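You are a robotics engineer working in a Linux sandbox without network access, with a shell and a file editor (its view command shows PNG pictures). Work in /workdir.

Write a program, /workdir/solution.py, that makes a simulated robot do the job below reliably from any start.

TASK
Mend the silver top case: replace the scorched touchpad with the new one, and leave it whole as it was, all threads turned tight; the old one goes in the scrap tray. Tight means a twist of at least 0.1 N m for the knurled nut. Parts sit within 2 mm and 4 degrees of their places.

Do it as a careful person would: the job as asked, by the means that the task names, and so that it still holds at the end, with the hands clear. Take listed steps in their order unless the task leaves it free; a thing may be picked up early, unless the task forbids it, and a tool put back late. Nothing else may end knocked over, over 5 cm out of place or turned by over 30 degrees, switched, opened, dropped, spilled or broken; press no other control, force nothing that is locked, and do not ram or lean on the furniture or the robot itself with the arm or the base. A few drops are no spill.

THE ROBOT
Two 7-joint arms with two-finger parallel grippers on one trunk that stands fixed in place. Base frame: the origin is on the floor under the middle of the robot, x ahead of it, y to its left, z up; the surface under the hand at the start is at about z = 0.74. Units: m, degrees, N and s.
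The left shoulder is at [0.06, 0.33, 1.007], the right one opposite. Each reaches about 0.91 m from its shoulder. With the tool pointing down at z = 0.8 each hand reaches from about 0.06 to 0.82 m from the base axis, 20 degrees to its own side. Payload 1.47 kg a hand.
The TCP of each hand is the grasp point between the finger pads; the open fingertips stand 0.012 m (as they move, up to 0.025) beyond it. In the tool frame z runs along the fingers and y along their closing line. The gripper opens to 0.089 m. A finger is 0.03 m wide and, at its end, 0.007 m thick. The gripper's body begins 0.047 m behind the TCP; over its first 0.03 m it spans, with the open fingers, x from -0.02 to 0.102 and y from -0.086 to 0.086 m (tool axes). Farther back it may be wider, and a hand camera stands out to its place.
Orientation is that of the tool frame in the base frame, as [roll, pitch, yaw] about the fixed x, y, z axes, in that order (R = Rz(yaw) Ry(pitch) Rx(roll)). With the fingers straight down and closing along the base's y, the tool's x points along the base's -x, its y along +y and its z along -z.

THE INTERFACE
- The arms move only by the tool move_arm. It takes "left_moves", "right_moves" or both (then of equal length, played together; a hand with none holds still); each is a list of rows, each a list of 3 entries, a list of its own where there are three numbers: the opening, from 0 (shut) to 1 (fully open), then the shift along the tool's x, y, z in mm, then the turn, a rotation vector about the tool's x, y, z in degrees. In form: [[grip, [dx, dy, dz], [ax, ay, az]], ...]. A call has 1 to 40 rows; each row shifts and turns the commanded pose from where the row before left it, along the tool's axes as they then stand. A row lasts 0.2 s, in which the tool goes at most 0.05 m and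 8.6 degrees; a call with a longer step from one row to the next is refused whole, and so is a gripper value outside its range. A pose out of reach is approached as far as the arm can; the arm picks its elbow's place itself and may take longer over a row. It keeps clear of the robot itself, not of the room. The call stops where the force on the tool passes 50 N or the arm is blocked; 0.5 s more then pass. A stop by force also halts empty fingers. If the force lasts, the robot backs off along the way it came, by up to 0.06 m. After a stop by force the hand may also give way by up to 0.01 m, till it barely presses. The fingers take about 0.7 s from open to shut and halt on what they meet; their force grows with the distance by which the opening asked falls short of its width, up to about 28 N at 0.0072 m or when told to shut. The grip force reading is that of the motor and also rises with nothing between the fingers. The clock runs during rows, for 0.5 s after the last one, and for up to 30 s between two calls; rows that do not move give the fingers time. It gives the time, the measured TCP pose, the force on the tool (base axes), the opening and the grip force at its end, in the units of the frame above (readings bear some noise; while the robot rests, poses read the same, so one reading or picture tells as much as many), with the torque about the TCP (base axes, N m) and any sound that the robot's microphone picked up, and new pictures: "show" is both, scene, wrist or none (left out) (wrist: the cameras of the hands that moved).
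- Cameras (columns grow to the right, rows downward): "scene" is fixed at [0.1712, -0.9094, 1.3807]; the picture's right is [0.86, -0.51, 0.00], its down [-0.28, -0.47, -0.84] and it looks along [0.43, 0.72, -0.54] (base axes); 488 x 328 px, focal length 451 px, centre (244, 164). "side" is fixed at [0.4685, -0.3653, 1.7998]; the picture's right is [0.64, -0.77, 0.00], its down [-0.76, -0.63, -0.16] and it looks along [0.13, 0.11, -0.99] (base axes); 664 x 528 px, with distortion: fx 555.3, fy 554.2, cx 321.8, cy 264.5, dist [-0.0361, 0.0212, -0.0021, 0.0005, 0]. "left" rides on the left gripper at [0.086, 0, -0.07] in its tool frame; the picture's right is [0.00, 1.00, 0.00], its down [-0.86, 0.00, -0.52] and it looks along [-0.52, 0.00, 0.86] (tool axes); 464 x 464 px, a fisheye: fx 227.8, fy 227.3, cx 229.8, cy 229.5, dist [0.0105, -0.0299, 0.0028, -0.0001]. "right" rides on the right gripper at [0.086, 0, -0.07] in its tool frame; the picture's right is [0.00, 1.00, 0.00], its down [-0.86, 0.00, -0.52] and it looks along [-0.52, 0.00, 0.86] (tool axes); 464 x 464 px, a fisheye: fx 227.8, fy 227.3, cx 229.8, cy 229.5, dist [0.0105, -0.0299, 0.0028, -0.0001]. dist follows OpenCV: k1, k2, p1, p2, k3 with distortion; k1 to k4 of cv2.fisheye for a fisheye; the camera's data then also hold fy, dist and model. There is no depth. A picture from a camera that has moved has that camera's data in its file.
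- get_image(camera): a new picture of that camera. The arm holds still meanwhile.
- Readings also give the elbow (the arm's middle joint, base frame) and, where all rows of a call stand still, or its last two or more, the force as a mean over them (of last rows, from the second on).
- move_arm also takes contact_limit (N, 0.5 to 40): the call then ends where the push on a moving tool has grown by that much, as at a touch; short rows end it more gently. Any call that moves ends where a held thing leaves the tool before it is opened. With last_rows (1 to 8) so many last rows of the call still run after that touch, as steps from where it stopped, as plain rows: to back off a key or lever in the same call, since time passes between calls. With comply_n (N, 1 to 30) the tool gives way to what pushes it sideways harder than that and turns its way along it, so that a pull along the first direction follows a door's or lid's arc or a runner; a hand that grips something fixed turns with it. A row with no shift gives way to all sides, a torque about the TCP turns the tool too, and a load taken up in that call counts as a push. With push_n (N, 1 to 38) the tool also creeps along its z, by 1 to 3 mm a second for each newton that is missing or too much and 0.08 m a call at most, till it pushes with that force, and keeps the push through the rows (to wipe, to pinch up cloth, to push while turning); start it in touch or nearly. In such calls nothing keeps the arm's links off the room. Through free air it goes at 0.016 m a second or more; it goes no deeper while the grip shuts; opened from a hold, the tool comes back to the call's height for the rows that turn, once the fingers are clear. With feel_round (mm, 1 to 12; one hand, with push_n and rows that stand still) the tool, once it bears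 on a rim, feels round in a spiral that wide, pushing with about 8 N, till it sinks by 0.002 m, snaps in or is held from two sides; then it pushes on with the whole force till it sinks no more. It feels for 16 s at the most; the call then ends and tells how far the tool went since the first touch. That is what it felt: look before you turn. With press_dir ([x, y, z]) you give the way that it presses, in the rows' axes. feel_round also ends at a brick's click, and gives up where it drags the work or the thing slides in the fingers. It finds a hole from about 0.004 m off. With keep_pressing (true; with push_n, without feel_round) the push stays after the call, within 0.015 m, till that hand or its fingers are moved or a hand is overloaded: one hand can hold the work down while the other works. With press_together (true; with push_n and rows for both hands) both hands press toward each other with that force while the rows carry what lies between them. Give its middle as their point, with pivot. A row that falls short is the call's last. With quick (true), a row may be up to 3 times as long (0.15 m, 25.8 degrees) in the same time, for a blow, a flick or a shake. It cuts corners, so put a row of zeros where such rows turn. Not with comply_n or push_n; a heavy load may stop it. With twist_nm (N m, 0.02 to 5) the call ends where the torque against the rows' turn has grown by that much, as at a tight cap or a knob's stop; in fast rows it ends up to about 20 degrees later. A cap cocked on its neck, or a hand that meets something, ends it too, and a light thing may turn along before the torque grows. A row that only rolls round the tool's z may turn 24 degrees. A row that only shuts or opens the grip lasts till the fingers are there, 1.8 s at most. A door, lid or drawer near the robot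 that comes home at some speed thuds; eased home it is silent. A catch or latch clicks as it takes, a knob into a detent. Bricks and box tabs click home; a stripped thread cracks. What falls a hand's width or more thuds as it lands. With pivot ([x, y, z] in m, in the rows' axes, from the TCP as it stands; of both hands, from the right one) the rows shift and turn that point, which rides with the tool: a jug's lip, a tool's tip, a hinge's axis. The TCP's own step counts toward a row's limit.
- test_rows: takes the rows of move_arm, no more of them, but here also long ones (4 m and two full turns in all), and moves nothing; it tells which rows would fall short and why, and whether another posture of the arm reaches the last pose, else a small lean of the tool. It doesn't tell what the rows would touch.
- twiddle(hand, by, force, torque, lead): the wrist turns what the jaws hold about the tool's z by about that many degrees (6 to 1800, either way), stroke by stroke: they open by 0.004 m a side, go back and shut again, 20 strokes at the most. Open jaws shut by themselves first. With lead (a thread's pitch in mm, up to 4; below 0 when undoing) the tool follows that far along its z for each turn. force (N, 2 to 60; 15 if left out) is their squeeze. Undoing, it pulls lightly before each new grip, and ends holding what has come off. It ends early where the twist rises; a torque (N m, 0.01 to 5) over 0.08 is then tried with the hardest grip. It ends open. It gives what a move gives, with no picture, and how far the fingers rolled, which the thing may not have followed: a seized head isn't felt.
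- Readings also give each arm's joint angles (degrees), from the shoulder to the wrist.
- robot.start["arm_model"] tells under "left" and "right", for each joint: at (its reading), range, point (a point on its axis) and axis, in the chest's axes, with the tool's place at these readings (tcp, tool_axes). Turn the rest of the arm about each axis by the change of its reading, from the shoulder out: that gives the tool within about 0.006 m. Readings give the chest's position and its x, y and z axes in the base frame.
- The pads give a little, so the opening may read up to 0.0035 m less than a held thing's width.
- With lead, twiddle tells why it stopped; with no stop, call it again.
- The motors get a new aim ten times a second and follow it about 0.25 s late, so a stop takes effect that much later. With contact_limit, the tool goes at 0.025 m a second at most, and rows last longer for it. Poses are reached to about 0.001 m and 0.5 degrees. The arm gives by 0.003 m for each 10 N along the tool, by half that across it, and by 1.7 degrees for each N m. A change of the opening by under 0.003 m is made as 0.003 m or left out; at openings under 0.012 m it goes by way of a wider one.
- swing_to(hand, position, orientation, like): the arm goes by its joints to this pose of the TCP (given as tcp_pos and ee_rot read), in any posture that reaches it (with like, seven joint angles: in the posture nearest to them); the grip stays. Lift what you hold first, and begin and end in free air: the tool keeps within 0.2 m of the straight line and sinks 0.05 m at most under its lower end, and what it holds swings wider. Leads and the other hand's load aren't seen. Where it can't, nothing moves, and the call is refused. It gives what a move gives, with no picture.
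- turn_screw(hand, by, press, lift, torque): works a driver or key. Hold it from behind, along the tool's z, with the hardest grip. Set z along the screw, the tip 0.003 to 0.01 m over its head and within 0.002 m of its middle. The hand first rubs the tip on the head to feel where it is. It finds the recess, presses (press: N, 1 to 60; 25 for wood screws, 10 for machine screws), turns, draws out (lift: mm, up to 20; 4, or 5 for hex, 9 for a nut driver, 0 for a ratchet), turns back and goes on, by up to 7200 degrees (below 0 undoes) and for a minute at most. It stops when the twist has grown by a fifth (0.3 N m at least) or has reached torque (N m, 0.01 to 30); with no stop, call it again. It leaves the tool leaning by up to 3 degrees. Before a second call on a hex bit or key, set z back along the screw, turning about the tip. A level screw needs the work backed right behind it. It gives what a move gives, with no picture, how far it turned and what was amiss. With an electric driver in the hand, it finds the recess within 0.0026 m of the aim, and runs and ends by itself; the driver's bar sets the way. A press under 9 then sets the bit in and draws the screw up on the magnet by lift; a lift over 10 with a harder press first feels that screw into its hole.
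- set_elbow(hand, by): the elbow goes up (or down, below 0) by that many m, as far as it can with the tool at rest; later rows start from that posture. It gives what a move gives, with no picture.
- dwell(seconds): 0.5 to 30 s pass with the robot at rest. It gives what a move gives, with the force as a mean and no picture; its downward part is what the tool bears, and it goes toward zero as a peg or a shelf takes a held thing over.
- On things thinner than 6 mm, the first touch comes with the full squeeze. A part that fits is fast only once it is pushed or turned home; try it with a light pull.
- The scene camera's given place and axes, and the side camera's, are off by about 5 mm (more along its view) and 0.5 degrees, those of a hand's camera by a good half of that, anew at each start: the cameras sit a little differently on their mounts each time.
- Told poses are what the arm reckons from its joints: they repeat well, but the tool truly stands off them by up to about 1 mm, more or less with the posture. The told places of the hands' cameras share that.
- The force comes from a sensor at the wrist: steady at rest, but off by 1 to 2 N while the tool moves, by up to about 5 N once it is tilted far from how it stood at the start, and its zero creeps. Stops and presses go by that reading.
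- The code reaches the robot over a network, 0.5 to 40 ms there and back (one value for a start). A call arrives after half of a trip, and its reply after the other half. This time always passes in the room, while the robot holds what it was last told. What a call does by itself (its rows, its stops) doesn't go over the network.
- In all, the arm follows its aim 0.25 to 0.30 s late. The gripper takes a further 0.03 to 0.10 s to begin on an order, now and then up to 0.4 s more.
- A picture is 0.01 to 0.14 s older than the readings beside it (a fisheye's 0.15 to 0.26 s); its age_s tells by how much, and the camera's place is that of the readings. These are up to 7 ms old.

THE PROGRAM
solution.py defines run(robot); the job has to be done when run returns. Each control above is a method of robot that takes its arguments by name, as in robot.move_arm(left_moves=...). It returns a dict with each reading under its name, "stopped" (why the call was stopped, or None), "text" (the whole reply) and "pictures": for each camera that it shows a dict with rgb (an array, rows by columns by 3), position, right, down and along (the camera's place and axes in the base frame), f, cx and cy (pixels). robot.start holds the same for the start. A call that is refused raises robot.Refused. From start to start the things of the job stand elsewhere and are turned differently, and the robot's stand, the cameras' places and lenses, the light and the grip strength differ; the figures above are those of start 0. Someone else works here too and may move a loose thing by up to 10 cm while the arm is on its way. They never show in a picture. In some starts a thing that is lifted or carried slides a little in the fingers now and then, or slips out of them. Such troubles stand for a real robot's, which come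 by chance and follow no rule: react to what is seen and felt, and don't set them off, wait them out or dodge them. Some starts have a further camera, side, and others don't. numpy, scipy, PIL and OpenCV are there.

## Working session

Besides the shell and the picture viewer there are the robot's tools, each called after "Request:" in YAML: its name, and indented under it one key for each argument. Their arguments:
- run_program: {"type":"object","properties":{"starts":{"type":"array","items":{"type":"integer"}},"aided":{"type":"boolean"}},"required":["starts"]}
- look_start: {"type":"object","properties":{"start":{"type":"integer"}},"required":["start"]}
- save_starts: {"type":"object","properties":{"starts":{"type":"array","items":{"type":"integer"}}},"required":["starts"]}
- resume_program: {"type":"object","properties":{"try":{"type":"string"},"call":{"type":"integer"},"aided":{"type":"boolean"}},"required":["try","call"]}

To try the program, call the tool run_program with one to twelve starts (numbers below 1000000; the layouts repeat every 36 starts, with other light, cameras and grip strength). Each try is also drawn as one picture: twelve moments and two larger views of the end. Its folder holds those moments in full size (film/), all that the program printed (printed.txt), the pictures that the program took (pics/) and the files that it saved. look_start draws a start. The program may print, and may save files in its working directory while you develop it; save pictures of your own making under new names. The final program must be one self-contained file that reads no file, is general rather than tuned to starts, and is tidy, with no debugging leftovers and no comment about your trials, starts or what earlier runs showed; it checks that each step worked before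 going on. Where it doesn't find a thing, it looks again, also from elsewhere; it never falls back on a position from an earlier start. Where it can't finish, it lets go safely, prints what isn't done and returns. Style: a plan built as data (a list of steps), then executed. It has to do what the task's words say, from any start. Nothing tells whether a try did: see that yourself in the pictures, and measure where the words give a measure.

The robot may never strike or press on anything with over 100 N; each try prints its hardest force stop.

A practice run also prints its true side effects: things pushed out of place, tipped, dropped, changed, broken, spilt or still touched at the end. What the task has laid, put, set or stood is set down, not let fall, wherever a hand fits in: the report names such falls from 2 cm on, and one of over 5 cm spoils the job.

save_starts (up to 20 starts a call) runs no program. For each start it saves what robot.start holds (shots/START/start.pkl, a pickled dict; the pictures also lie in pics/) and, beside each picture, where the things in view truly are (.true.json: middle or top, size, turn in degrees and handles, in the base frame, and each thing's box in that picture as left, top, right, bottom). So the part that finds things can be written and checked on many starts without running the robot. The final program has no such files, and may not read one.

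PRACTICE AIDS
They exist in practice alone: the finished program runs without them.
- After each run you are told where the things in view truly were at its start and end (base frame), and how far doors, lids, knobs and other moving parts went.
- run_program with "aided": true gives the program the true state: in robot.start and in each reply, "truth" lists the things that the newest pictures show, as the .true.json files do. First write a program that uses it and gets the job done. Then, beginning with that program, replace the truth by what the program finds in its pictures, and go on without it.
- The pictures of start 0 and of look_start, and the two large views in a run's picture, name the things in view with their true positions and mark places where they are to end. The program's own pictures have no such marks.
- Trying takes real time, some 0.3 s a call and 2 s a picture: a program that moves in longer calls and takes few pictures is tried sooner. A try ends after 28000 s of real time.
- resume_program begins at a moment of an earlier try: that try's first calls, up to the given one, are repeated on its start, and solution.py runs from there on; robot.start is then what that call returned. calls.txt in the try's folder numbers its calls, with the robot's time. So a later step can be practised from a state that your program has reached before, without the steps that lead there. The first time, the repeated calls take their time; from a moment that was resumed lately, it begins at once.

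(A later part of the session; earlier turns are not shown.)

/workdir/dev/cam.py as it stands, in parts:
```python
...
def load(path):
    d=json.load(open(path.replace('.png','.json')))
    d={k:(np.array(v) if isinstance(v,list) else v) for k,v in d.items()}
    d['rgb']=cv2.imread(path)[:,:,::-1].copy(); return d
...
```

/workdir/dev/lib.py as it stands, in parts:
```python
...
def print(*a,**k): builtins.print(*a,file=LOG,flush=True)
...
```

View /tmp/v/a.png

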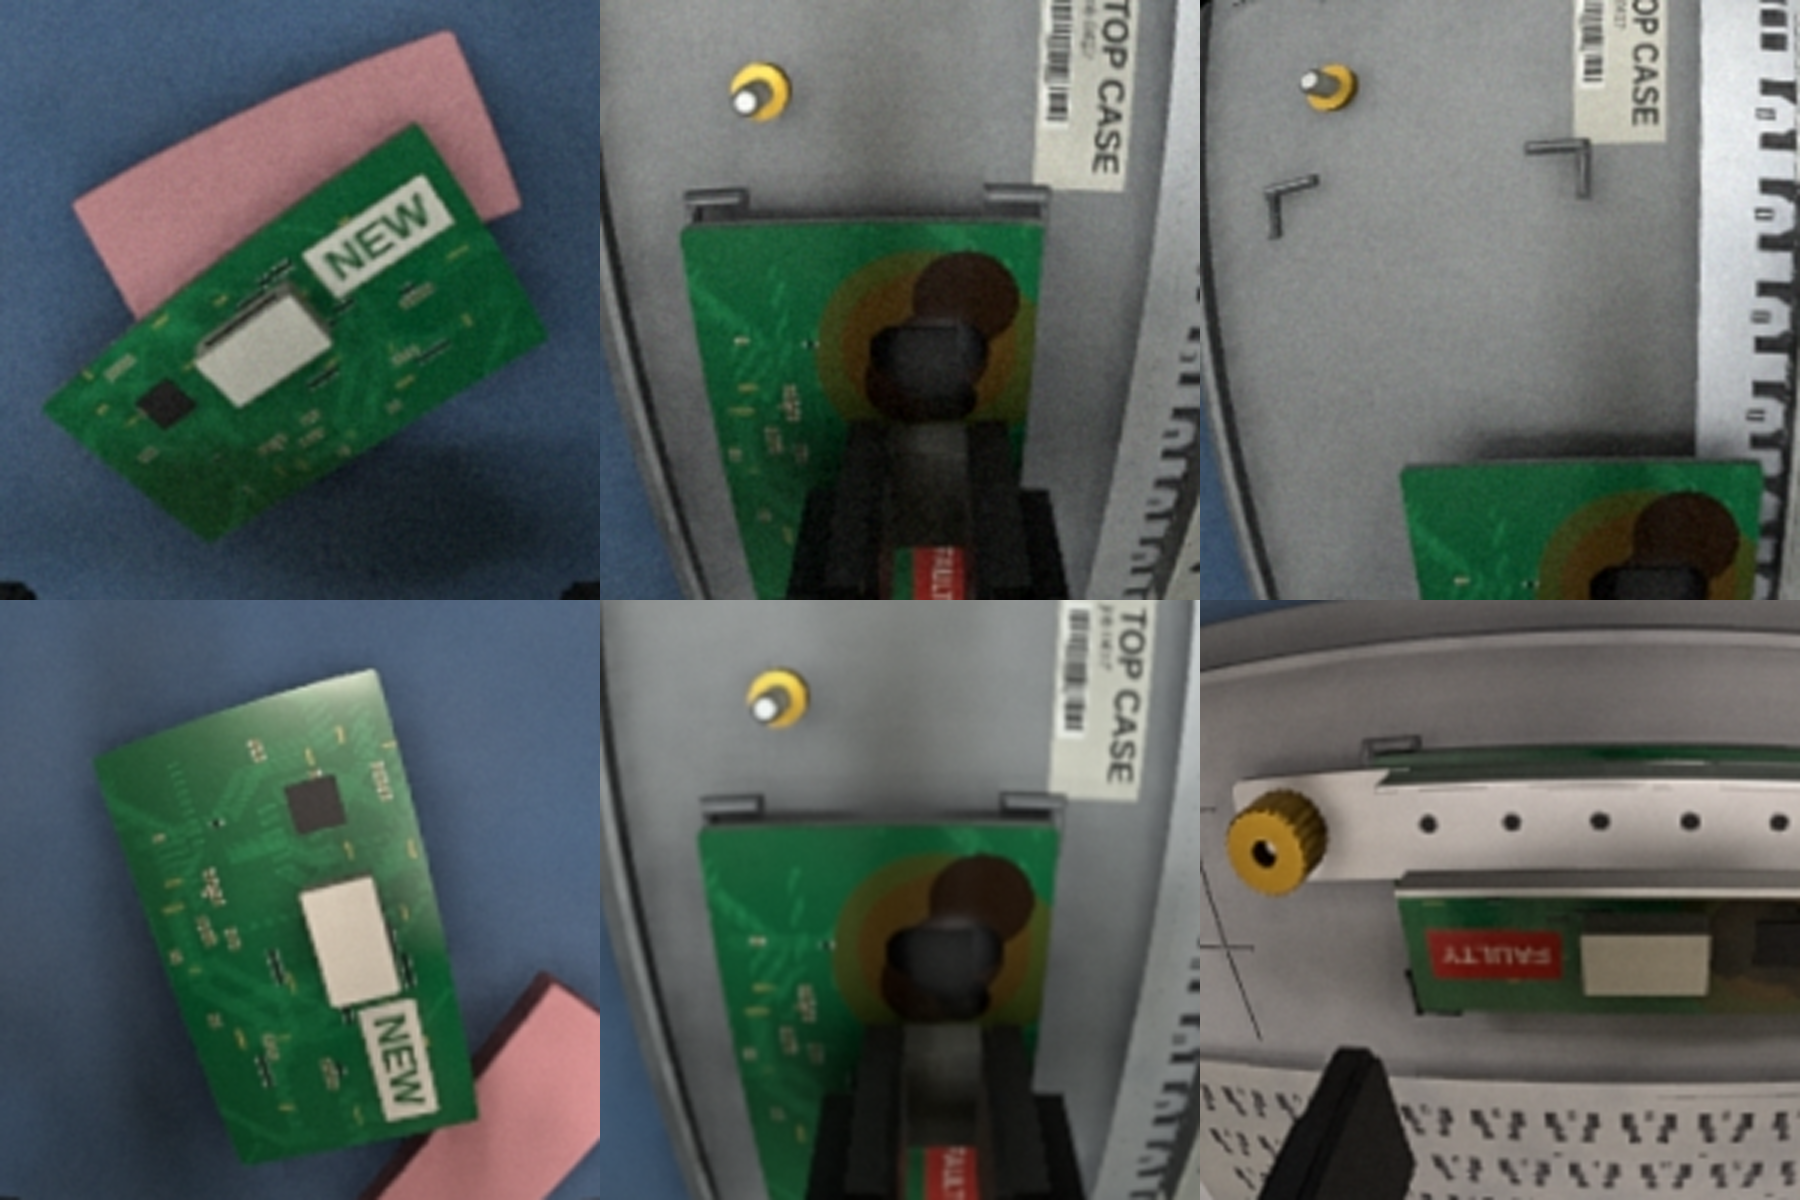

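```bash
cd /workdir; cp solution.py dev/exp014.py; cat > dev/vis.py <<'E'
import math
from dataclasses import dataclass
import cv2
import numpy as np
from scipy.spatial.transform import Rotation

MM = 0.001

# ---------------------------------------------------------------- poses

def pose(xyz=(0, 0, 0), turn=(0, 0, 0)):
    """A 4 x 4 pose from a shift (m) and a rotation vector (degrees)."""
    out = np.eye(4)
    out[:3, :3] = Rotation.from_rotvec(np.array(turn, float), degrees=True).as_matrix()
    out[:3, 3] = xyz
    return out

def level(xyz, heading=0.0):
    return pose(xyz, (0, 0, heading))

def apply(frame, points):
    return np.asarray(points, float) @ frame[:3, :3].T + frame[:3, 3]

def between(a, b):
    """Pose b as seen from pose a."""
    return np.linalg.inv(a) @ b

def heading_of(frame):
    return math.degrees(math.atan2(-frame[0, 1], frame[1, 1]))

def tilt_of(frame):
    return math.degrees(math.acos(np.clip(frame[2, 2], -1, 1)))

def wrap(angle, period=360.0):
    return (angle + period / 2) % period - period / 2

def finger_reach(opening):
    """How far the fingertips stand beyond the TCP."""
    return MM * float(np.interp(opening / MM, [0, 12, 26, 34, 45, 58, 70, 89], [24.4, 25.2, 25.2, 24.8, 23.9, 21.6, 18.9, 12.4]))

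# ---------------------------------------------------------------- pictures

def ramp(x, low, high):
    return np.clip((x - low) / (high - low), 0, 1)

class View:
    """One fisheye picture of the hand's camera, with the pose of the tool that took it."""

    def __init__(self, picture, tool, opening, gains, mount):
        self.lens, self.tool = picture, tool
        self.told = np.eye(4)
        self.told[:3] = np.column_stack([picture[k] for k in ("right", "down", "along", "position")])
        self.camera = self.told @ mount
        self.rgb = cv2.GaussianBlur((picture["rgb"] * np.asarray(gains)).astype(np.float32), (0, 0), 0.7)
        r, g, b = cv2.split(self.rgb)
        top = self.rgb.max(axis=2) + 10
        self.layers = {
            "light": (r + g + b) / 3,
            "green": g - (r + b) / 2,
            "gold": (r + g) / 2 - b,
            "is green": ramp((g - np.maximum(r, b)) / top, 0.03, 0.12),
            "is gold": ramp((g - b) / top, 0.2, 0.35) * ramp((r - g) / top, 0.0, 0.06),
            "is red": ramp((r - g) / top, 0.4, 0.5) * ramp((g - b) / top, 0.25, 0.15),
        }
        self.layers["seen"] = self.free_of_gripper(opening)

    def free_of_gripper(self, opening):
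        rows, columns = np.indices(self.rgb.shape[:2])
        cx, cy, f = self.lens["cx"], self.lens["cy"], self.lens["f"]
        free = ((np.hypot(columns - cx, rows - cy) < f) & (rows < cy + 0.33 * f)).astype(np.float32)
        tip = finger_reach(opening) + 1.5 * MM
        for side in (-1, 1):
            corners = [(x, side * (opening / 2 + y), z) for x in (-0.017, 0.017) for z, thick in ((tip, 0.009), (tip - 0.05, 0.016))
                       for y in (-1.5 * MM, thick)]
            cv2.fillConvexPoly(free, cv2.convexHull(self.project(apply(self.tool, corners)).round().astype(np.int32)), 0)
        return free

    def project(self, points, camera=None):
        camera = self.camera if camera is None else camera
        q = (points - camera[:3, 3]) @ camera[:3, :3]
        radius = np.hypot(q[..., 0], q[..., 1]) + 1e-12
        angle = np.minimum(np.arctan2(radius, q[..., 2]), 1.5)
        scale = angle * np.polyval([*self.lens["dist"][::-1], 1], angle ** 2) / radius
        return np.stack([self.lens["f"] * q[..., 0] * scale + self.lens["cx"], self.lens["fy"] * q[..., 1] * scale + self.lens["cy"]], -1)

    def read(self, layer, pixels):
        grid = np.atleast_2d(pixels[..., 0]).astype(np.float32), np.atleast_2d(pixels[..., 1]).astype(np.float32)
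        return cv2.remap(self.layers[layer], *grid, cv2.INTER_LINEAR).reshape(pixels.shape[:-1])

    def at(self, layer, points):
        return self.read(layer, self.project(points))

    def mean(self, layer, points):
        """A layer's mean over those of the points that are in sight; nan if few are."""
        seen = self.at("seen", points) > 0.99
        return float(self.at(layer, points)[seen].mean()) if seen.mean() > 0.25 else math.nan


class Plan:
    """A view redrawn from above, for a level plane round a point."""

    def __init__(self, view, middle, half, step):
        self.view, self.step = view, step
        ticks = np.arange(-half, half, step)
        self.points = np.stack([*np.meshgrid(ticks, ticks), np.zeros((len(ticks),) * 2)], -1) + middle
        self.pixels = view.project(self.points)
        self.seen = view.read("seen", self.pixels)

    def layer(self, name):
        return self.view.read(name, self.pixels)

    def peaks(self, response, least, apart, count):
        size = 2 * round(apart / self.step) + 1
        crest = (response >= cv2.dilate(response, np.ones((size, size), np.uint8))) & (response > least)
        return sorted(zip(*np.nonzero(crest)), key=lambda cell: -response[cell])[:count]

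    def shapes(self, layer, distance, extent, headings, least, count=4):
        """Level poses at which a shape is filled with a colour that ends at its outline, the best first."""
        ticks = np.arange(-round(extent / self.step), round(extent / self.step) + 1) * self.step
        x, y = np.meshgrid(ticks, ticks)
        colour, responses = self.layer(layer) * self.seen, []
        for angle in np.radians(headings):
            outside = distance(x * math.cos(angle) + y * math.sin(angle), y * math.cos(angle) - x * math.sin(angle))
            inner, band = outside < 0, (outside > 0) & (outside < 0.25 * extent)
            responses.append(cv2.filter2D(colour, -1, ((inner * 1.0 - band) / inner.sum()).astype(np.float32)))
        best, which = np.max(responses, 0), np.argmax(responses, 0)
        return [level(self.points[cell], headings[which[cell]]) for cell in self.peaks(best, least, extent / 2, count)]


# ---------------------------------------------------------------- outlines and their fit

@dataclass
class Outline:
    """Points on an edge of a part, each with the direction in which a layer of the picture falls off."""
    points: np.ndarray
    outward: np.ndarray
    layer: str
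    reach: float

def circle(middle, radius, layer, sign=1, count=12):
    angles = np.arange(count) * 2 * math.pi / count
    radial = np.column_stack([np.cos(angles), np.sin(angles), np.zeros(count)])
    return Outline(middle + radius * radial, sign * radial, layer, radius * 0.8)

def rectangle(middle, half_x, half_y, layer, spacing):
    points, outward = [], []
    for sign in (-1, 1):
        for y in np.arange(spacing / 2, half_y - spacing / 3, spacing):
            points += [(sign * half_x, y, 0), (sign * half_x, -y, 0)]
            outward += [(sign, 0, 0)] * 2
        for x in np.arange(spacing / 2, half_x - spacing / 3, spacing):
            points += [(x, sign * half_y, 0), (-x, sign * half_y, 0)]
            outward += [(0, sign, 0)] * 2
    return Outline(np.array(points) + middle, np.array(outward, float), layer, half_x / 3)

def trace(view, outline, frame, reach):
    """Seeks the outline's edge across each of its points: their indices, the pixels found and the edge's normals."""
    points, outward = apply(frame, outline.points), outline.outward @ frame[:3, :3].T
    pixels = view.project(points)
    across = view.project(points + MM * outward) - pixels
    along = view.project(points + MM * np.cross(frame[:3, 2], outward)) - pixels
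    along /= np.linalg.norm(along, axis=1, keepdims=True) + 1e-9
    normals = across - along * (across * along).sum(1, keepdims=True)
    per_mm = np.linalg.norm(normals, axis=1, keepdims=True) + 1e-9
    normals /= per_mm
    span = np.maximum(per_mm * min(reach, outline.reach) / MM, 1.5)
    offsets = np.arange(-math.ceil(span.max()) - 1, math.ceil(span.max()) + 1.1, 0.5)
    line = pixels[:, None] + offsets[:, None] * normals[:, None]
    profile = sum(view.read(outline.layer, line + shift * along[:, None]) for shift in (-0.7, 0, 0.7)) / 3
    fall = (profile[:, :-2] - profile[:, 2:]) / (view.read("light", line).mean(1, keepdims=True) + 20)
    offsets = offsets[1:-1]
    usable = (np.abs(offsets) <= span) & (view.read("seen", line)[:, 1:-1] > 0.99)
    best = np.clip(np.argmax(fall * usable * (1 - 0.4 * np.abs(offsets) / span), 1), 1, len(offsets) - 2)
    before, peak, after = (fall[np.arange(len(best)), best + k] for k in (-1, 0, 1))
    shift = offsets[best] + 0.25 * np.clip((before - after) / np.minimum(before - 2 * peak + after, -1e-6), -2, 2)
    in_sight = view.read("seen", pixels) > 0.99
    found = np.nonzero(in_sight & usable[np.arange(len(best)), best] & (peak > 0.025))[0]
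    return found, (pixels + shift[:, None] * normals)[found], normals[found], in_sight.sum()

def solve(residuals, start, spread, scale):
    """Robust Gauss-Newton; spread tells how far each value may plausibly lie from zero."""
    values, spread = np.array(start, float), np.asarray(spread, float)
    for _ in range(5):
        errors = residuals(values)
        slopes = np.column_stack([(residuals(values + step) - errors) / 0.01 for step in 0.01 * np.eye(len(values))])
        weights = 1 / (1 + (errors / scale) ** 2) ** 2
        prior = (0.5 / spread) ** 2
        values -= np.linalg.solve(slopes.T * weights @ slopes + np.diag(prior), slopes.T * weights @ errors + prior * values)
    return values

def nudge(values):
    return pose(values[:3] * MM, values[3:6])

FREE = (20, 20, 20, 15, 15, 15)
FLAT = (20, 20, 1e-3, 1e-3, 1e-3, 15)
UPRIGHT = (20, 20, 20, 1e-3, 1e-3, 1e-3)

def fit(views, outlines, frame, spread, reaches=(6, 4, 2.5, 1.5, 1, 1), held=False):
    """Moves a part till its outlines lie on the pictures' edges. Gives its pose, and for each outline the share that matched.
    A held part's pose is in the tool's frame."""
    values = np.zeros(6)
    bases = [view.tool @ frame if held else frame for view in views]
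    for reach in reaches:
        traces = [[trace(view, outline, base @ nudge(values), reach * MM) for outline in outlines] for view, base in zip(views, bases)]
        stacks = [(np.vstack([o.points[t[0]] for o, t in zip(outlines, row)]), np.vstack([t[1] for t in row]), np.vstack([t[2] for t in row])) for row in traces]

        def residuals(values):
            return np.concatenate([((view.project(apply(base @ nudge(values), points)) - pixels) * normals).sum(1)
                                   for view, base, (points, pixels, normals) in zip(views, bases, stacks)])
        values = solve(residuals, values, spread, 1.2 * reach)
    owner = np.concatenate([np.full(len(t[0]), i) for row in traces for i, t in enumerate(row)])
    matched = np.bincount(owner[np.abs(residuals(values)) < 0.8], minlength=len(outlines))
    in_sight = np.sum([[t[3] for t in row] for row in traces], 0)
    return frame @ nudge(values), matched / np.maximum(in_sight, [len(o.points) / 3 for o in outlines])
E
cat > dev/off.py <<'E'
import pickle,glob,sys,numpy as np,cv2
from scipy.spatial.transform import Rotation
np.set_printoptions(precision=3,suppress=True,linewidth=200)
def loadv(V,f,gains=(1,1,1),mount=np.eye(4)):
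    d=pickle.load(open(f,'rb')); T=np.eye(4); T[:3,:3]=d['R']; T[:3,3]=d['p']
    v=V.View(d['pic'],T,d['w'],gains,mount); v.truth=d.get('truth'); v.name=f; return v
def draw(V,v,items,sc=3,crop=None,mask=True):
    im=np.ascontiguousarray(v.lens['rgb'][:,:,::-1]).copy()
    if mask: im[v.layers['seen']<0.5]=(im[v.layers['seen']<0.5]*0.6+[60,0,60]).astype(np.uint8)
    im=cv2.resize(im,None,fx=sc,fy=sc,interpolation=cv2.INTER_CUBIC); allp=[]
    for outlines,T in items:
        for o in outlines:
            for p in v.project(V.apply(T,o.points)):
                allp.append(p); cv2.circle(im,tuple(((p+0.5)*sc*16-8).round().astype(int).tolist()),16,(255,0,255),-1,cv2.LINE_AA,4)
    if crop:
        c=np.clip(np.mean(allp,0) if allp else np.array([230,200]),crop/2,464-crop/2); x,y=((c-crop/2)*sc).astype(int); im=im[y:y+int(crop*sc),x:x+int(crop*sc)].copy()
    cv2.putText(im,v.name[-28:],(4,14),0,0.45,(0,255,255),1); return im
def sheet(ims,cols,out='/tmp/v/a.png'):
    H=max(i.shape[0] for i in ims);W=max(i.shape[1] for i in ims)
    ims=[cv2.copyMakeBorder(i,0,H-i.shape[0],0,W-i.shape[1],0) for i in ims]
    while len(ims)%cols: ims.append(np.zeros_like(ims[0]))
    cv2.imwrite(out,np.vstack([np.hstack(ims[i:i+cols]) for i in range(0,len(ims),cols)]))
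def tr(v,name): return [t for t in v.truth if t['name']==name and 'centre' in t]
def six(T): return np.r_[T[:3,3]*1000,Rotation.from_matrix(T[:3,:3]).as_rotvec(degrees=True)]
E
cat > /tmp/t1.py <<'E'
import sys; sys.path.insert(0,'dev')
from off import *; import vis as V
from vis import *
ims=[]
for s in (2,8,12,13):
    vs=[loadv(V,f) for f in sorted(glob.glob(f'runs/014_start{s}/v0[3-6]_cal.pkl'))]
    print(s,six(between(vs[0].tool,vs[0].told)),six(between(vs[1].tool,vs[1].told)))
    B=np.array(tr(vs[1],'touchpad bracket')[0]['centre']); B[2]=0.747
    dots=[circle(np.array([0,y,0.006]),0.0015,'light',-1,8) for y in np.arange(-40,41,16)*MM]
    holes=[circle(np.array([0,y,0.017]),0.00225,'gold',-1,12) for y in (-.07,.07)]
    for v in vs:
        P=Plan(v,B+[0,0,0.006],0.1,0.0005); L=np.log(P.layer('light')+10)
        r=(cv2.GaussianBlur(L,(0,0),4.0)-cv2.GaussianBlur(L,(0,0),2.0))*P.seen
        pk=P.peaks(r,0.03,0.004,400); pts=np.array([P.points[c] for c in pk]); 
        near=[(i,np.round((pts[i]-B)[:2]*1000,1).tolist(),round(float(r[pk[i]]),2)) for i in range(len(pk)) if abs(pts[i][0]-B[0])<0.005 and abs(pts[i][1]-B[1])<0.048]
        print(len(pk),near)
        ims.append(draw(V,v,[(dots+holes,level(B))],1))
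    for f in ('v10_nut','v19_heldbr'): 
        if glob.glob(f'runs/014_start{s}/{f}.pkl'): ims.append(draw(V,loadv(V,f'runs/014_start{s}/{f}.pkl'),[],1))
sheet(ims[:12],4)
E
python /tmp/t1.py
```

```text
2 [ 85.943   0.428 -69.701 -24.453 -24.304  87.638] [ 86.421   0.029 -69.449 -24.371 -24.288  87.6  ]
183 [(2, [-1.5, -7.5], 0.45), (3, [-1.5, 8.0], 0.45), (4, [-1.5, -23.0], 0.44), (5, [-1.5, 23.5], 0.44), (6, [-1.5, -39.0], 0.43), (7, [-1.5, 39.5], 0.41)]
167 [(0, [0.0, 42.0], 0.5), (1, [0.0, 26.5], 0.48), (3, [0.0, 11.0], 0.44), (4, [0.0, -4.5], 0.41), (5, [0.0, -20.5], 0.39), (6, [0.0, -35.5], 0.36)]
192 [(2, [3.0, -6.5], 0.4), (4, [3.0, 24.5], 0.38), (5, [3.0, 9.0], 0.37), (8, [3.0, 40.5], 0.37), (12, [3.5, -22.0], 0.36), (21, [3.0, -37.5], 0.35), (107, [-4.5, 0.5], 0.11), (109, [-4.0, 12.5], 0.11), (113, [-4.0, 6.0], 0.1), (126, [-4.5, 21.0], 0.09), (139, [-4.0, -10.0], 0.07)]
168 [(0, [1.0, -41.0], 0.54), (1, [1.0, -25.5], 0.5), (3, [1.0, -9.5], 0.42), (4, [1.0, 6.0], 0.41), (6, [1.0, 21.5], 0.33), (10, [1.0, 37.0], 0.28)]
8 [ 85.921  -0.142 -69.45  -24.474 -24.272  87.547] [ 86.459   0.521 -69.201 -24.384 -24.367  87.574]
169 [(2, [-1.0, 6.5], 0.49), (3, [-1.0, -9.5], 0.48), (4, [-0.5, -25.0], 0.47), (5, [-0.5, -41.0], 0.46), (6, [-1.0, 22.0], 0.46), (8, [-1.0, 37.5], 0.44)]
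170 [(0, [-0.5, 41.0], 0.52), (1, [-0.5, 25.0], 0.5), (2, [-0.5, 9.5], 0.48), (3, [-0.5, -21.5], 0.45), (4, [-0.5, -6.0], 0.44), (6, [-0.5, -37.0], 0.38)]
201 [(2, [2.5, 9.0], 0.48), (4, [2.5, 24.5], 0.44), (5, [2.5, 40.5], 0.43), (6, [2.5, -6.5], 0.42), (7, [2.5, -22.5], 0.41), (9, [3.0, -38.0], 0.38), (160, [-5.0, -2.0], 0.07), (173, [-5.0, 29.5], 0.06), (183, [-5.0, -11.5], 0.05)]
168 [(0, [2.0, -41.0], 0.57), (1, [2.0, -25.0], 0.53), (2, [2.0, -9.5], 0.47), (3, [2.0, 6.0], 0.47), (5, [2.0, 21.5], 0.43), (7, [2.0, 37.0], 0.38)]
12 [ 86.16    0.329 -69.102 -24.352 -24.287  87.52 ] [ 86.78    0.369 -69.151 -24.293 -24.407  87.528]
159 [(2, [-1.5, 10.0], 0.41), (3, [-1.5, -21.0], 0.41), (4, [-1.5, -5.5], 0.41), (5, [-1.5, 25.5], 0.39), (6, [-1.5, -36.5], 0.38), (7, [-1.5, 41.0], 0.36)]
144 [(0, [2.5, 41.0], 0.46), (1, [2.5, 25.5], 0.46), (3, [2.5, 10.0], 0.41), (4, [2.5, -21.0], 0.34), (5, [2.5, -5.5], 0.33), (6, [2.0, -36.0], 0.3)]
164 [(5, [2.0, 6.0], 0.34), (6, [2.0, -9.5], 0.34), (7, [2.0, 21.5], 0.33), (9, [2.0, -25.0], 0.33), (12, [2.0, 37.0], 0.32), (19, [2.0, -40.5], 0.31), (100, [-5.0, 12.5], 0.1), (105, [-5.0, -1.5], 0.1)]
153 [(0, [-2.0, -40.0], 0.47), (1, [-2.0, -24.5], 0.45), (2, [-2.0, -9.0], 0.44), (4, [-2.0, 6.0], 0.35), (5, [-2.0, 22.0], 0.35), (16, [-2.0, 37.0], 0.26)]
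13 [ 86.66    0.46  -68.805 -24.32  -24.383  87.636] [ 86.501  -0.228 -69.101 -24.41  -24.479  87.582]
160 [(2, [-1.0, 7.5], 0.46), (3, [-1.5, -40.0], 0.46), (4, [-1.5, -8.5], 0.46), (5, [-1.0, 39.5], 0.44), (6, [-1.5, -24.5], 0.44), (7, [-1.0, 23.5], 0.44)]
158 [(0, [-0.5, 40.0], 0.52), (1, [-0.5, 24.0], 0.51), (2, [-0.5, 8.0], 0.47), (3, [-0.5, -7.5], 0.44), (4, [-0.5, -23.5], 0.43), (5, [-0.5, -39.5], 0.37)]
190 [(2, [0.0, -8.0], 0.41), (3, [0.0, 24.0], 0.4), (4, [0.0, 40.0], 0.39), (5, [0.0, -24.0], 0.38), (6, [0.0, 8.0], 0.38), (7, [0.0, -40.0], 0.38)]
168 [(0, [-0.5, -40.5], 0.54), (1, [-0.5, -25.0], 0.52), (2, [-0.5, -9.0], 0.46), (3, [-0.5, 7.0], 0.42), (5, [-0.5, 23.0], 0.39), (10, [-0.5, 38.5], 0.34)]
```

View /tmp/v/a.png

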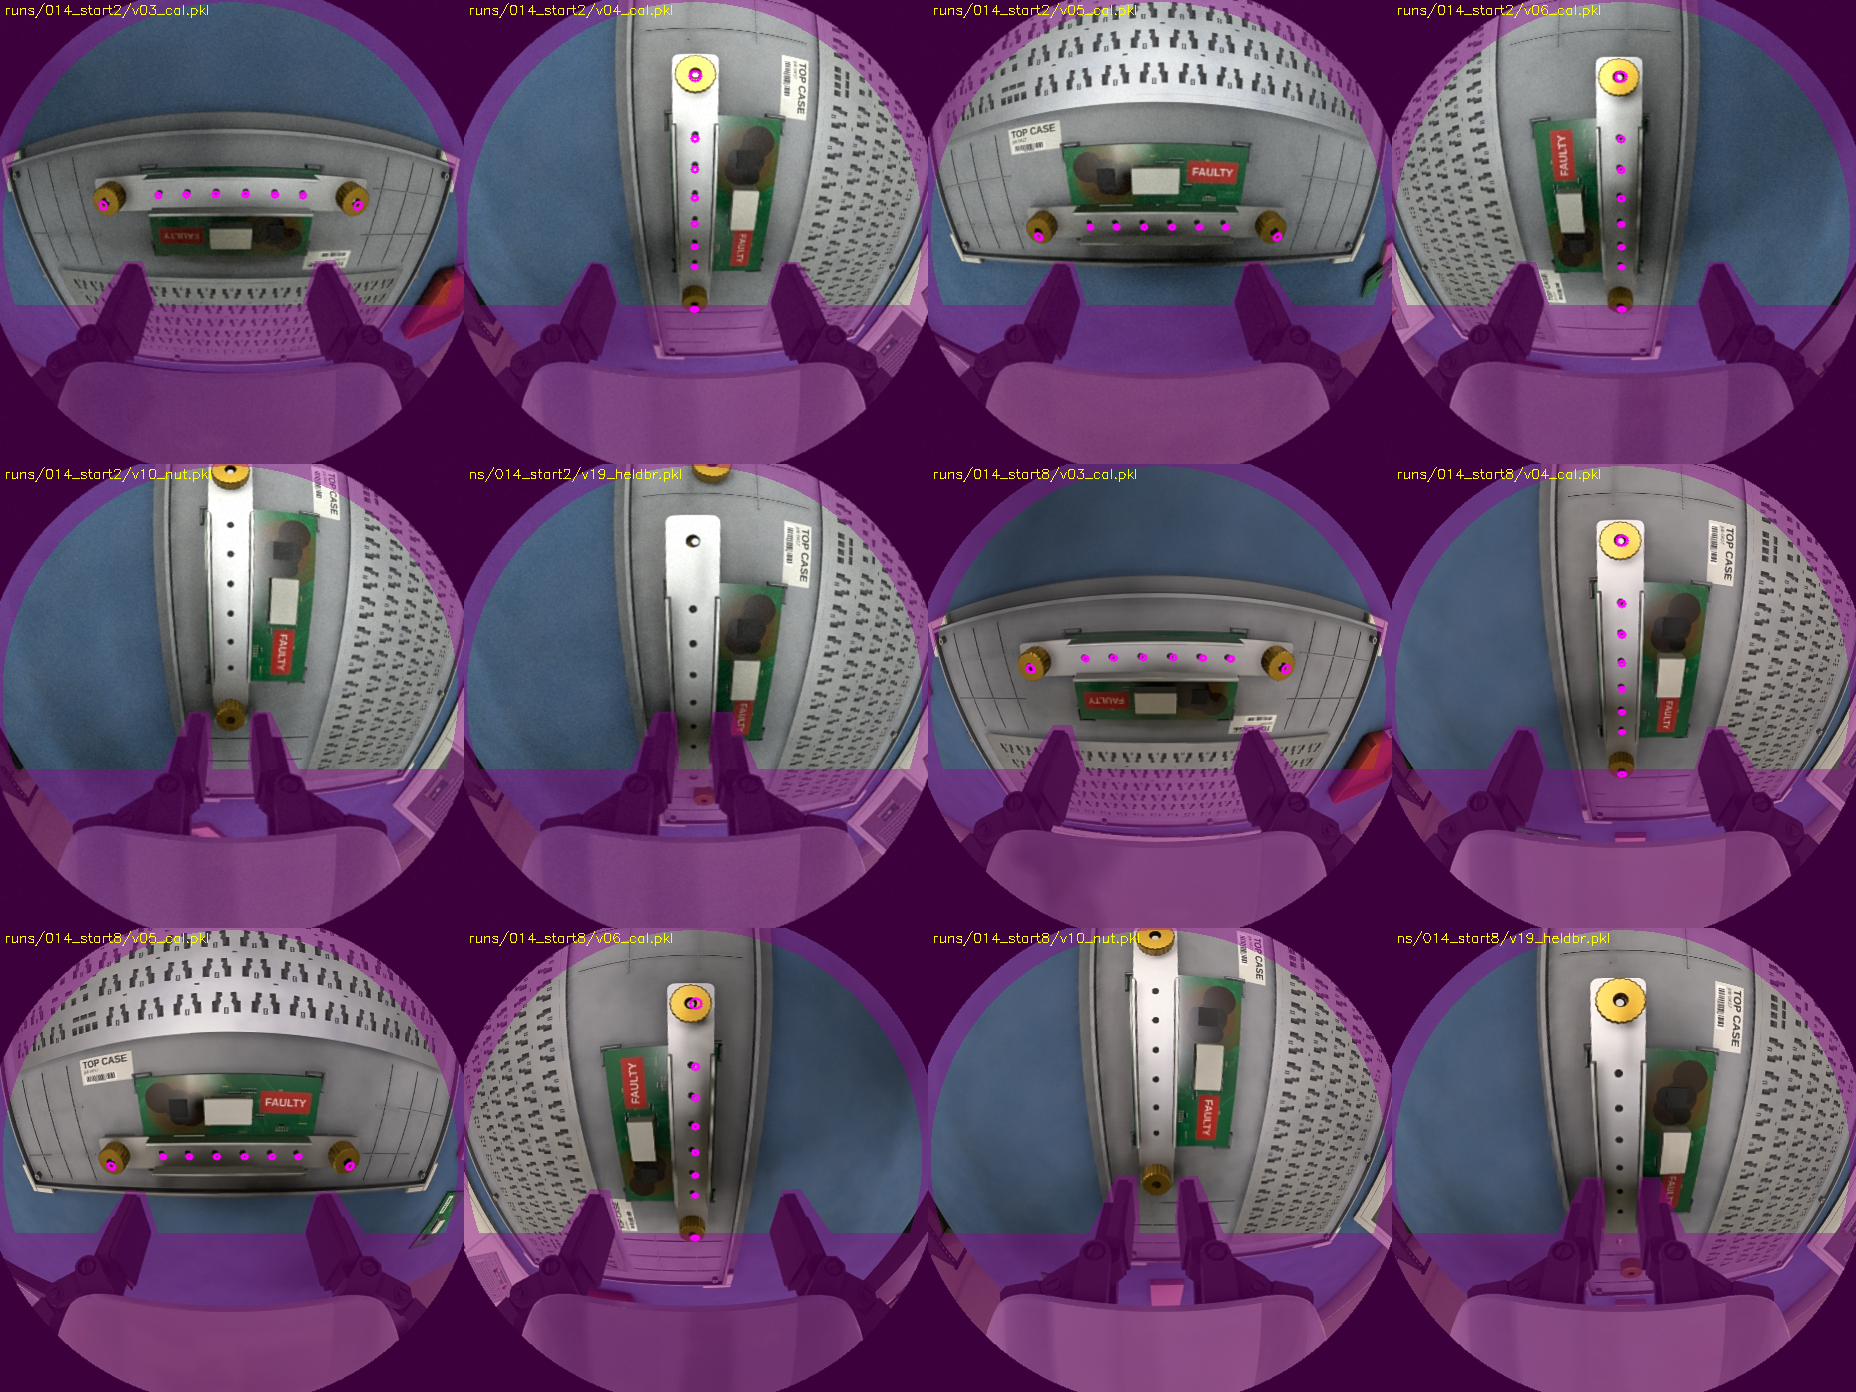

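```bash
cd /workdir; cat > /tmp/t2.py <<'E'
import sys; sys.path.insert(0,'dev')
from off import *; import vis as V
from vis import *
from scipy.optimize import least_squares
for f in sorted(glob.glob('runs/014_start2/v*.pkl'))[:20]:
    v=loadv(V,f); print(f[-16:],six(between(v.tool,v.told)),v.tool[:3,3],round(heading_of(v.tool)))
def spot(v,p,layer,sign,rad,rng=0.005):
    P=Plan(v,p,0.012,0.0002); L=P.layer(layer)
    r=sign*(cv2.GaussianBlur(L,(0,0),rad/0.0002/1.6)-cv2.GaussianBlur(L,(0,0),rad/0.0002*1.1))
    r[np.linalg.norm(P.points-p,axis=2)>rng]=-1e9
    c=np.unravel_index(np.argmax(r),r.shape); q=P.points[c]
    o=circle(np.zeros(3),rad,layer,sign,16)
    T,m=fit([v],[o],level(q),(3,3,1e-3,1e-3,1e-3,1e-3),(1,1,0.7))
    return v.project(T[:3,3]),m[0]
data={}
for s in (2,8,12,13):
    vs=[loadv(V,f) for f in sorted(glob.glob(f'runs/014_start{s}/v0[3-6]_cal.pkl')+glob.glob(f'runs/014_start{s}/v10_nut.pkl'))]
    B=np.array(tr(vs[1],'touchpad bracket')[0]['centre']); B[2]=0.747
    obs=[]
    for v in vs:
        for i in range(8):
            p=B+([0,(i-2.5)*0.0157,0.006] if i<6 else [0,(i-6.5)*0.14,0.017])
            if v.at('seen',p[None])[0]<1: continue
            uv,m=spot(v,p,*(('light',-1,0.0015) if i<6 else ('gold',-1,0.00225)),rng=0.0055 if i<6 else 0.0045)
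            if m>0.5: obs.append((v,i,uv))
    data[s]=(B,obs,vs)
for mode in ('cam','tool'):
    def res(x):
        out=[]
        for k,(s,(B,obs,vs)) in enumerate(data.items()):
            y=x[3+9*k:12+9*k]; C=nudge(y[:6]); case=level(B+[y[6]*MM,y[7]*MM,{2:.0004,8:-0.0001}.get(s,0)],y[8]); M=between(vs[0].tool,vs[0].told)
            for v,i,uv in obs:
                p=[0,(i-2.5)*x[0]*MM,x[1]*MM] if i<6 else [0,(i-6.5)*0.14,x[2]*MM]
                out.append(v.project(apply(case,p),(v.told if mode=='cam' else v.tool@M)@C)-uv)
        return np.r_[np.concatenate(out),(x[2]-17)*10]
    r=least_squares(res,np.r_[15.7,6,17,np.zeros(36)],loss='soft_l1',f_scale=0.3)
    print(mode,'rms',np.sqrt(np.mean(r.fun**2)),np.median(abs(r.fun)),r.x[:3]); print(r.x[3:].reshape(4,9))
    e=r.fun[:-1].reshape(-1,2); n=0
    for s,(B,obs,vs) in data.items():
        ee=e[n:n+len(obs)]; n+=len(obs)
        print(s,[np.round(np.mean([q for q,o in zip(ee,obs) if o[0] is v],0),2).tolist() for v in vs])
E
python /tmp/t2.py
```

```text
rt2/v01_over.pkl [ 86.478   0.13  -69.551 -24.358 -24.357  87.654] [ 0.45  -0.38   1.001] -90
rt2/v02_over.pkl [ 86.3    -0.041 -69.5   -24.336 -24.483  87.551] [ 0.45  -0.38   1.001] -180
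art2/v03_cal.pkl [ 85.943   0.428 -69.701 -24.453 -24.304  87.638] [ 0.544 -0.251  0.796] 0
art2/v04_cal.pkl [ 86.421   0.029 -69.449 -24.371 -24.288  87.6  ] [ 0.504 -0.281  0.796] -90
art2/v05_cal.pkl [ 86.479  -0.349 -69.551 -24.365 -24.427  87.655] [ 0.484 -0.251  0.796] -180
art2/v06_cal.pkl [ 86.1    -0.071 -69.2   -24.457 -24.427  87.54 ] [ 0.503 -0.221  0.797] 90
art2/v07_new.pkl [ 86.725   0.326 -69.349 -24.337 -24.326  87.621] [ 0.418 -0.515  0.875] -90
art2/v08_new.pkl [ 86.622  -0.023 -69.449 -24.438 -24.355  87.6  ] [ 0.438 -0.585  0.815] -90
art2/v09_new.pkl [ 86.279  -0.1   -69.651 -24.34  -24.392  87.588] [ 0.408 -0.545  0.815] -180
art2/v10_nut.pkl [ 86.5     0.049 -69.3   -24.399 -24.361  87.629] [ 0.504 -0.32   0.801] -90
/v11_heldnut.pkl [ 86.358   0.321 -69.551 -24.45  -24.326  87.602] [ 0.504 -0.32   0.795] -34
/v12_heldnut.pkl [ 86.523   0.277 -69.45  -24.383 -24.32   87.667] [ 0.512 -0.365  0.777] -90
art2/v13_nut.pkl [ 86.723   0.176 -69.549 -24.399 -24.311  87.66 ] [ 0.512 -0.365  0.806] -90
art2/v14_nut.pkl [ 86.4     0.151 -69.5   -24.345 -24.332  87.613] [ 0.503 -0.179  0.801] -90
/v15_heldnut.pkl [ 86.322   0.616 -69.351 -24.464 -24.42   87.593] [ 0.504 -0.18   0.795] -11
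/v16_heldnut.pkl [ 86.7     0.254 -69.5   -24.367 -24.339  87.643] [ 0.513 -0.136  0.776] -90
art2/v17_nut.pkl [ 86.601   0.053 -69.7   -24.37  -24.356  87.643] [ 0.512 -0.135  0.806] -90
tart2/v18_br.pkl [ 86.722   0.37  -69.448 -24.344 -24.408  87.633] [ 0.503 -0.279  0.799] -90
2/v19_heldbr.pkl [ 86.422   0.149 -69.349 -24.403 -24.394  87.638] [ 0.503 -0.279  0.793] -90
2/v20_heldbr.pkl [ 86.622   0.249 -69.349 -24.393 -24.402  87.622] [ 0.553 -0.279  0.793] -90
cam rms 0.15102579783758432 0.08655507723960909 [16.01   6.108 17.   ]
[[ 0.177  2.747 -2.523  0.004  0.143  0.066  0.534  0.702 -0.029]
 [ 1.127  1.117 -1.715 -0.273  0.095  0.036  0.71  -0.081  0.165]
 [-2.482  2.256 -3.279  0.072  0.119  0.226  0.096  0.4   -0.26 ]
 [-0.677  1.482 -0.542  0.34   0.361 -0.241 -0.513 -0.289  0.157]]
2 [[-0.02, -0.07], [-0.07, -0.04], [0.16, 0.01], [-0.12, 0.09], [0.02, -0.02]]
8 [[0.19, 0.05], [-0.04, 0.2], [-0.1, -0.13], [0.05, -0.12], [-0.06, -0.0]]
12 [[0.06, 0.11], [-0.15, -0.0], [0.01, -0.15], [0.07, -0.02], [-0.01, 0.04]]
13 [[0.09, 0.09], [-0.23, -0.17], [0.2, -0.01], [-0.08, -0.0], [0.0, 0.04]]
tool rms 0.1852140553085333 0.11229415427757772 [16.002  6.172 17.   ]
[[-0.502  2.788 -2.402  0.151  0.189  0.026  0.389  0.301  0.021]
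 [ 1.358  0.576 -1.693 -0.346 -0.106  0.027  0.117 -0.392  0.104]
 [-2.39   1.471 -3.336 -0.332 -0.077 -0.011  0.06  -0.223 -0.046]
 [-0.443  1.47  -0.56   0.066  0.08   0.07  -0.035 -0.542 -0.255]]
2 [[0.29, 0.18], [-0.13, -0.02], [-0.07, -0.08], [0.04, -0.25], [-0.06, 0.09]]
8 [[0.05, -0.22], [0.0, 0.36], [0.01, -0.25], [-0.06, 0.2], [-0.01, -0.05]]
12 [[-0.17, -0.05], [0.08, -0.03], [-0.11, -0.24], [0.24, 0.2], [0.01, 0.1]]
13 [[0.11, -0.08], [-0.01, 0.16], [-0.06, -0.12], [-0.0, 0.01], [-0.03, 0.01]]
```

```bash
cd /workdir; cat >> dev/vis.py <<'E'


# ---------------------------------------------------------------- the parts
def mm(*values):
    return np.array(values, float) * MM

DOTS = [mm(0, y, 2.1) for y in range(-40, 41, 16)]
BRACKET_DOTS = [circle(dot, 1.5 * MM, "light", -1, 8) for dot in DOTS]
NUT_EDGES = [circle(mm(0, 0, 11), 2.25 * MM, "gold", -1), circle(mm(0, 0, 11), 8.8 * MM, "gold", 1, 24)]
PAD_EDGES = [rectangle(mm(0, 0, 4), 29 * MM, 50 * MM, "green", 3 * MM), rectangle(mm(11, 0, 12), 7 * MM, 12 * MM, "light", 2 * MM)]

def box(half_x, half_y):
    return lambda x, y: np.maximum(np.abs(x) - half_x, np.abs(y) - half_y)

def patch(middle, half_x, half_y):
    return np.array([middle + (x * half_x, y * half_y, 0) for x in np.linspace(-1, 1, 5) for y in np.linspace(-1, 1, 5)])

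def dot_rows(view, middle, half):
    plan = Plan(view, middle, half, 0.6 * MM)
    light = np.log(cv2.GaussianBlur(plan.layer("light"), (0, 0), 1) + 10)
    ring = cv2.circle(np.zeros((15, 15), np.uint8), (7, 7), 6, 1)
    contrast = (cv2.erode(light, ring) - light) * plan.seen
    cells = plan.peaks(contrast, 0.12, 3 * MM, 80)
    spots = np.array([plan.points[cell] for cell in cells]).reshape(-1, 3)
    strength = np.array([contrast[cell] for cell in cells])
    rows = []
    for i, first in enumerate(spots):
        for last in spots[:i]:
            length = np.linalg.norm(last - first)
            if 0.06 < length < 0.1:
                gaps = np.linalg.norm(np.linspace(first, last, 6)[:, None] - spots, axis=2)
                if gaps.min(1).max() < 2 * MM:
                    eye = view.camera[:3, 3]
                    centre = eye + ((first + last) / 2 - eye) * 0.08 / length
                    heading = math.degrees(math.atan2(first[0] - last[0], last[1] - first[1]))
                    rows.append((strength[gaps.argmin(1)].min(), level(centre - mm(0, 0, 2.1), wrap(heading, 180))))
    return [frame for _, frame in sorted(rows, key=lambda row: -row[0])[:3]]

def calibrate(views, outlines, guesses):
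    """Finds the camera's true seat on the hand from views of one part."""
    frames = [fit([view], outlines, guess, FREE, (1.5, 1, 1))[0] for view, guess in zip(views, guesses)]
    return frames
E
cat > /tmp/t3.py <<'E'
import sys; sys.path.insert(0,'dev')
from off import *; import vis as V
from vis import *
import time
MO={2:[0.177,2.747,-2.523,0.004,0.143,0.066],8:[1.127,1.117,-1.715,-0.273,0.095,0.036],12:[-2.482,2.256,-3.279,0.072,0.119,0.226],13:[-0.677,1.482,-0.542,0.34,0.361,-0.241]}
ims=[]; ort=[]
for s in MO:
    M=nudge(np.array(MO[s]))
    for f in sorted(glob.glob(f'runs/014_start{s}/v0*_new.pkl')+glob.glob(f'runs/014_start{s}/v*_old.pkl')):
        v=loadv(V,f,mount=M); t=tr(v,'new touchpad' if 'new' in f else 'scorched touchpad')[0]; t0=time.time()
        P=Plan(v,np.r_[t['centre'][:2],0.747]+[0.02,0.01,0],0.16,0.002)
        c=P.shapes('is green',box(0.029,0.05),0.075,np.arange(0,180,6),0.25)
        out=[]
        for T in c[:1]:
            T=T@pose(mm(0,0,-4)); T1,m=fit([v],PAD_EDGES[:1],T,FREE)
            for fl in (0,180):
                T2,m=fit([v],PAD_EDGES,T1@pose(turn=(0,0,fl)),FREE,(2.5,1.5,1,1)); out.append((m[1],m[0],T2))
        if not out: print(f,'none'); continue
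        out.sort(key=lambda o:-o[0]); T=out[0][2]
        print(f[9:],len(c),np.round([o[:2] for o in out],2).tolist(),apply(T,mm(0,0,6))*1000,round(heading_of(T)-90,2),round(tilt_of(T),1),'| true',t['centre'],t['yaw'],t['tilt'],round(time.time()-t0,2))
        ims.append(draw(V,v,[(PAD_EDGES,T)],2,220))
        xs,ys=np.meshgrid(np.arange(-35,35,.2),np.arange(55,-55,-.2)); uv=v.project(apply(T,np.stack([xs,ys,xs*0+4],-1)*MM)).astype(np.float32)
        o=cv2.remap(np.ascontiguousarray(v.lens['rgb'][:,:,::-1]),uv[...,0],uv[...,1],cv2.INTER_CUBIC); o[25::50,25::50]=(255,0,255); o[25::50,26::50]=(255,0,255); o[26::50,25::50]=(255,0,255); ort.append(o)
sheet(ims,4); sheet([ort[i] for i in (1,2,3,5,8)],5,'/tmp/v/b.png')
E
python /tmp/t3.py
```

```text
start2/v07_new.pkl 1 [[0.94, 1.0], [0.08, 1.0]] [ 438.776 -543.32   754.44 ] -53.32 11.3 | true [0.438, -0.545, 0.753] -53.0 11 0.09
start2/v08_new.pkl 1 [[1.0, 1.0], [0.11, 1.0]] [ 438.815 -544.225  753.713] -53.29 11.0 | true [0.438, -0.545, 0.753] -53.0 11 0.09
start2/v09_new.pkl 1 [[1.0, 1.0], [0.22, 1.0]] [ 438.816 -544.236  753.996] -53.13 11.0 | true [0.438, -0.545, 0.753] -53.0 11 0.09
start2/v23_old.pkl 1 [[0.97, 0.96], [0.25, 0.96]] [ 519.42  -249.28   753.274] -90.07 0.7 | true [0.519, -0.25, 0.753] -90.0 0 0.09
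start8/v07_new.pkl 1 [[1.0, 1.0], [0.22, 1.0]] [ 495.319 -625.523  745.851] -4.95 0.1 | true [0.495, -0.626, 0.746] -5.0 0 0.09
start8/v08_new.pkl 1 [[1.0, 0.98], [0.14, 0.98]] [ 494.99  -626.361  745.986] -4.91 0.3 | true [0.495, -0.626, 0.746] -5.0 0 0.09
start8/v09_new.pkl 1 [[1.0, 0.94], [0.28, 0.94]] [ 495.402 -626.488  746.299] -4.9 0.4 | true [0.495, -0.626, 0.746] -5.0 0 0.09
runs/014_start8/v23_old.pkl none
start12/v07_new.pkl 1 [[0.69, 0.96], [0.08, 0.96]] [ 513.847 -475.465  754.086] -186.79 14.8 | true [0.514, -0.477, 0.753] 174.0 15 0.09
start12/v08_new.pkl 1 [[0.92, 0.97], [0.03, 0.97]] [ 514.042 -476.653  754.047] -186.34 14.3 | true [0.514, -0.477, 0.753] 174.0 15 0.09
start12/v09_new.pkl 1 [[1.0, 1.0], [0.0, 1.0]] [ 514.481 -476.609  754.149] -186.29 15.7 | true [0.514, -0.477, 0.753] 174.0 15 0.09
start12/v23_old.pkl 1 [[1.0, 0.98], [0.28, 0.98]] [ 519.865 -249.292  753.034] -90.5 0.8 | true [0.52, -0.25, 0.753] -90.0 0 0.09
start13/v07_new.pkl 1 [[0.92, 1.0], [0.19, 1.0]] [ 432.574 -516.945  752.116] -73.68 5.5 | true [0.433, -0.517, 0.751] -74.0 5 0.09
start13/v08_new.pkl 1 [[1.0, 1.0], [0.11, 1.0]] [ 432.389 -517.694  751.743] -73.74 5.2 | true [0.433, -0.517, 0.751] -74.0 5 0.09
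start13/v09_new.pkl 1 [[1.0, 1.0], [0.22, 1.0]] [ 432.684 -518.073  751.698] -73.64 5.6 | true [0.433, -0.517, 0.751] -74.0 5 0.09
start13/v23_old.pkl 1 [[1.0, 0.96], [0.19, 0.96]] [ 568.764 -299.691  753.04 ] -89.85 0.4 | true [0.57, -0.299, 0.753] -90.0 0 0.09
```

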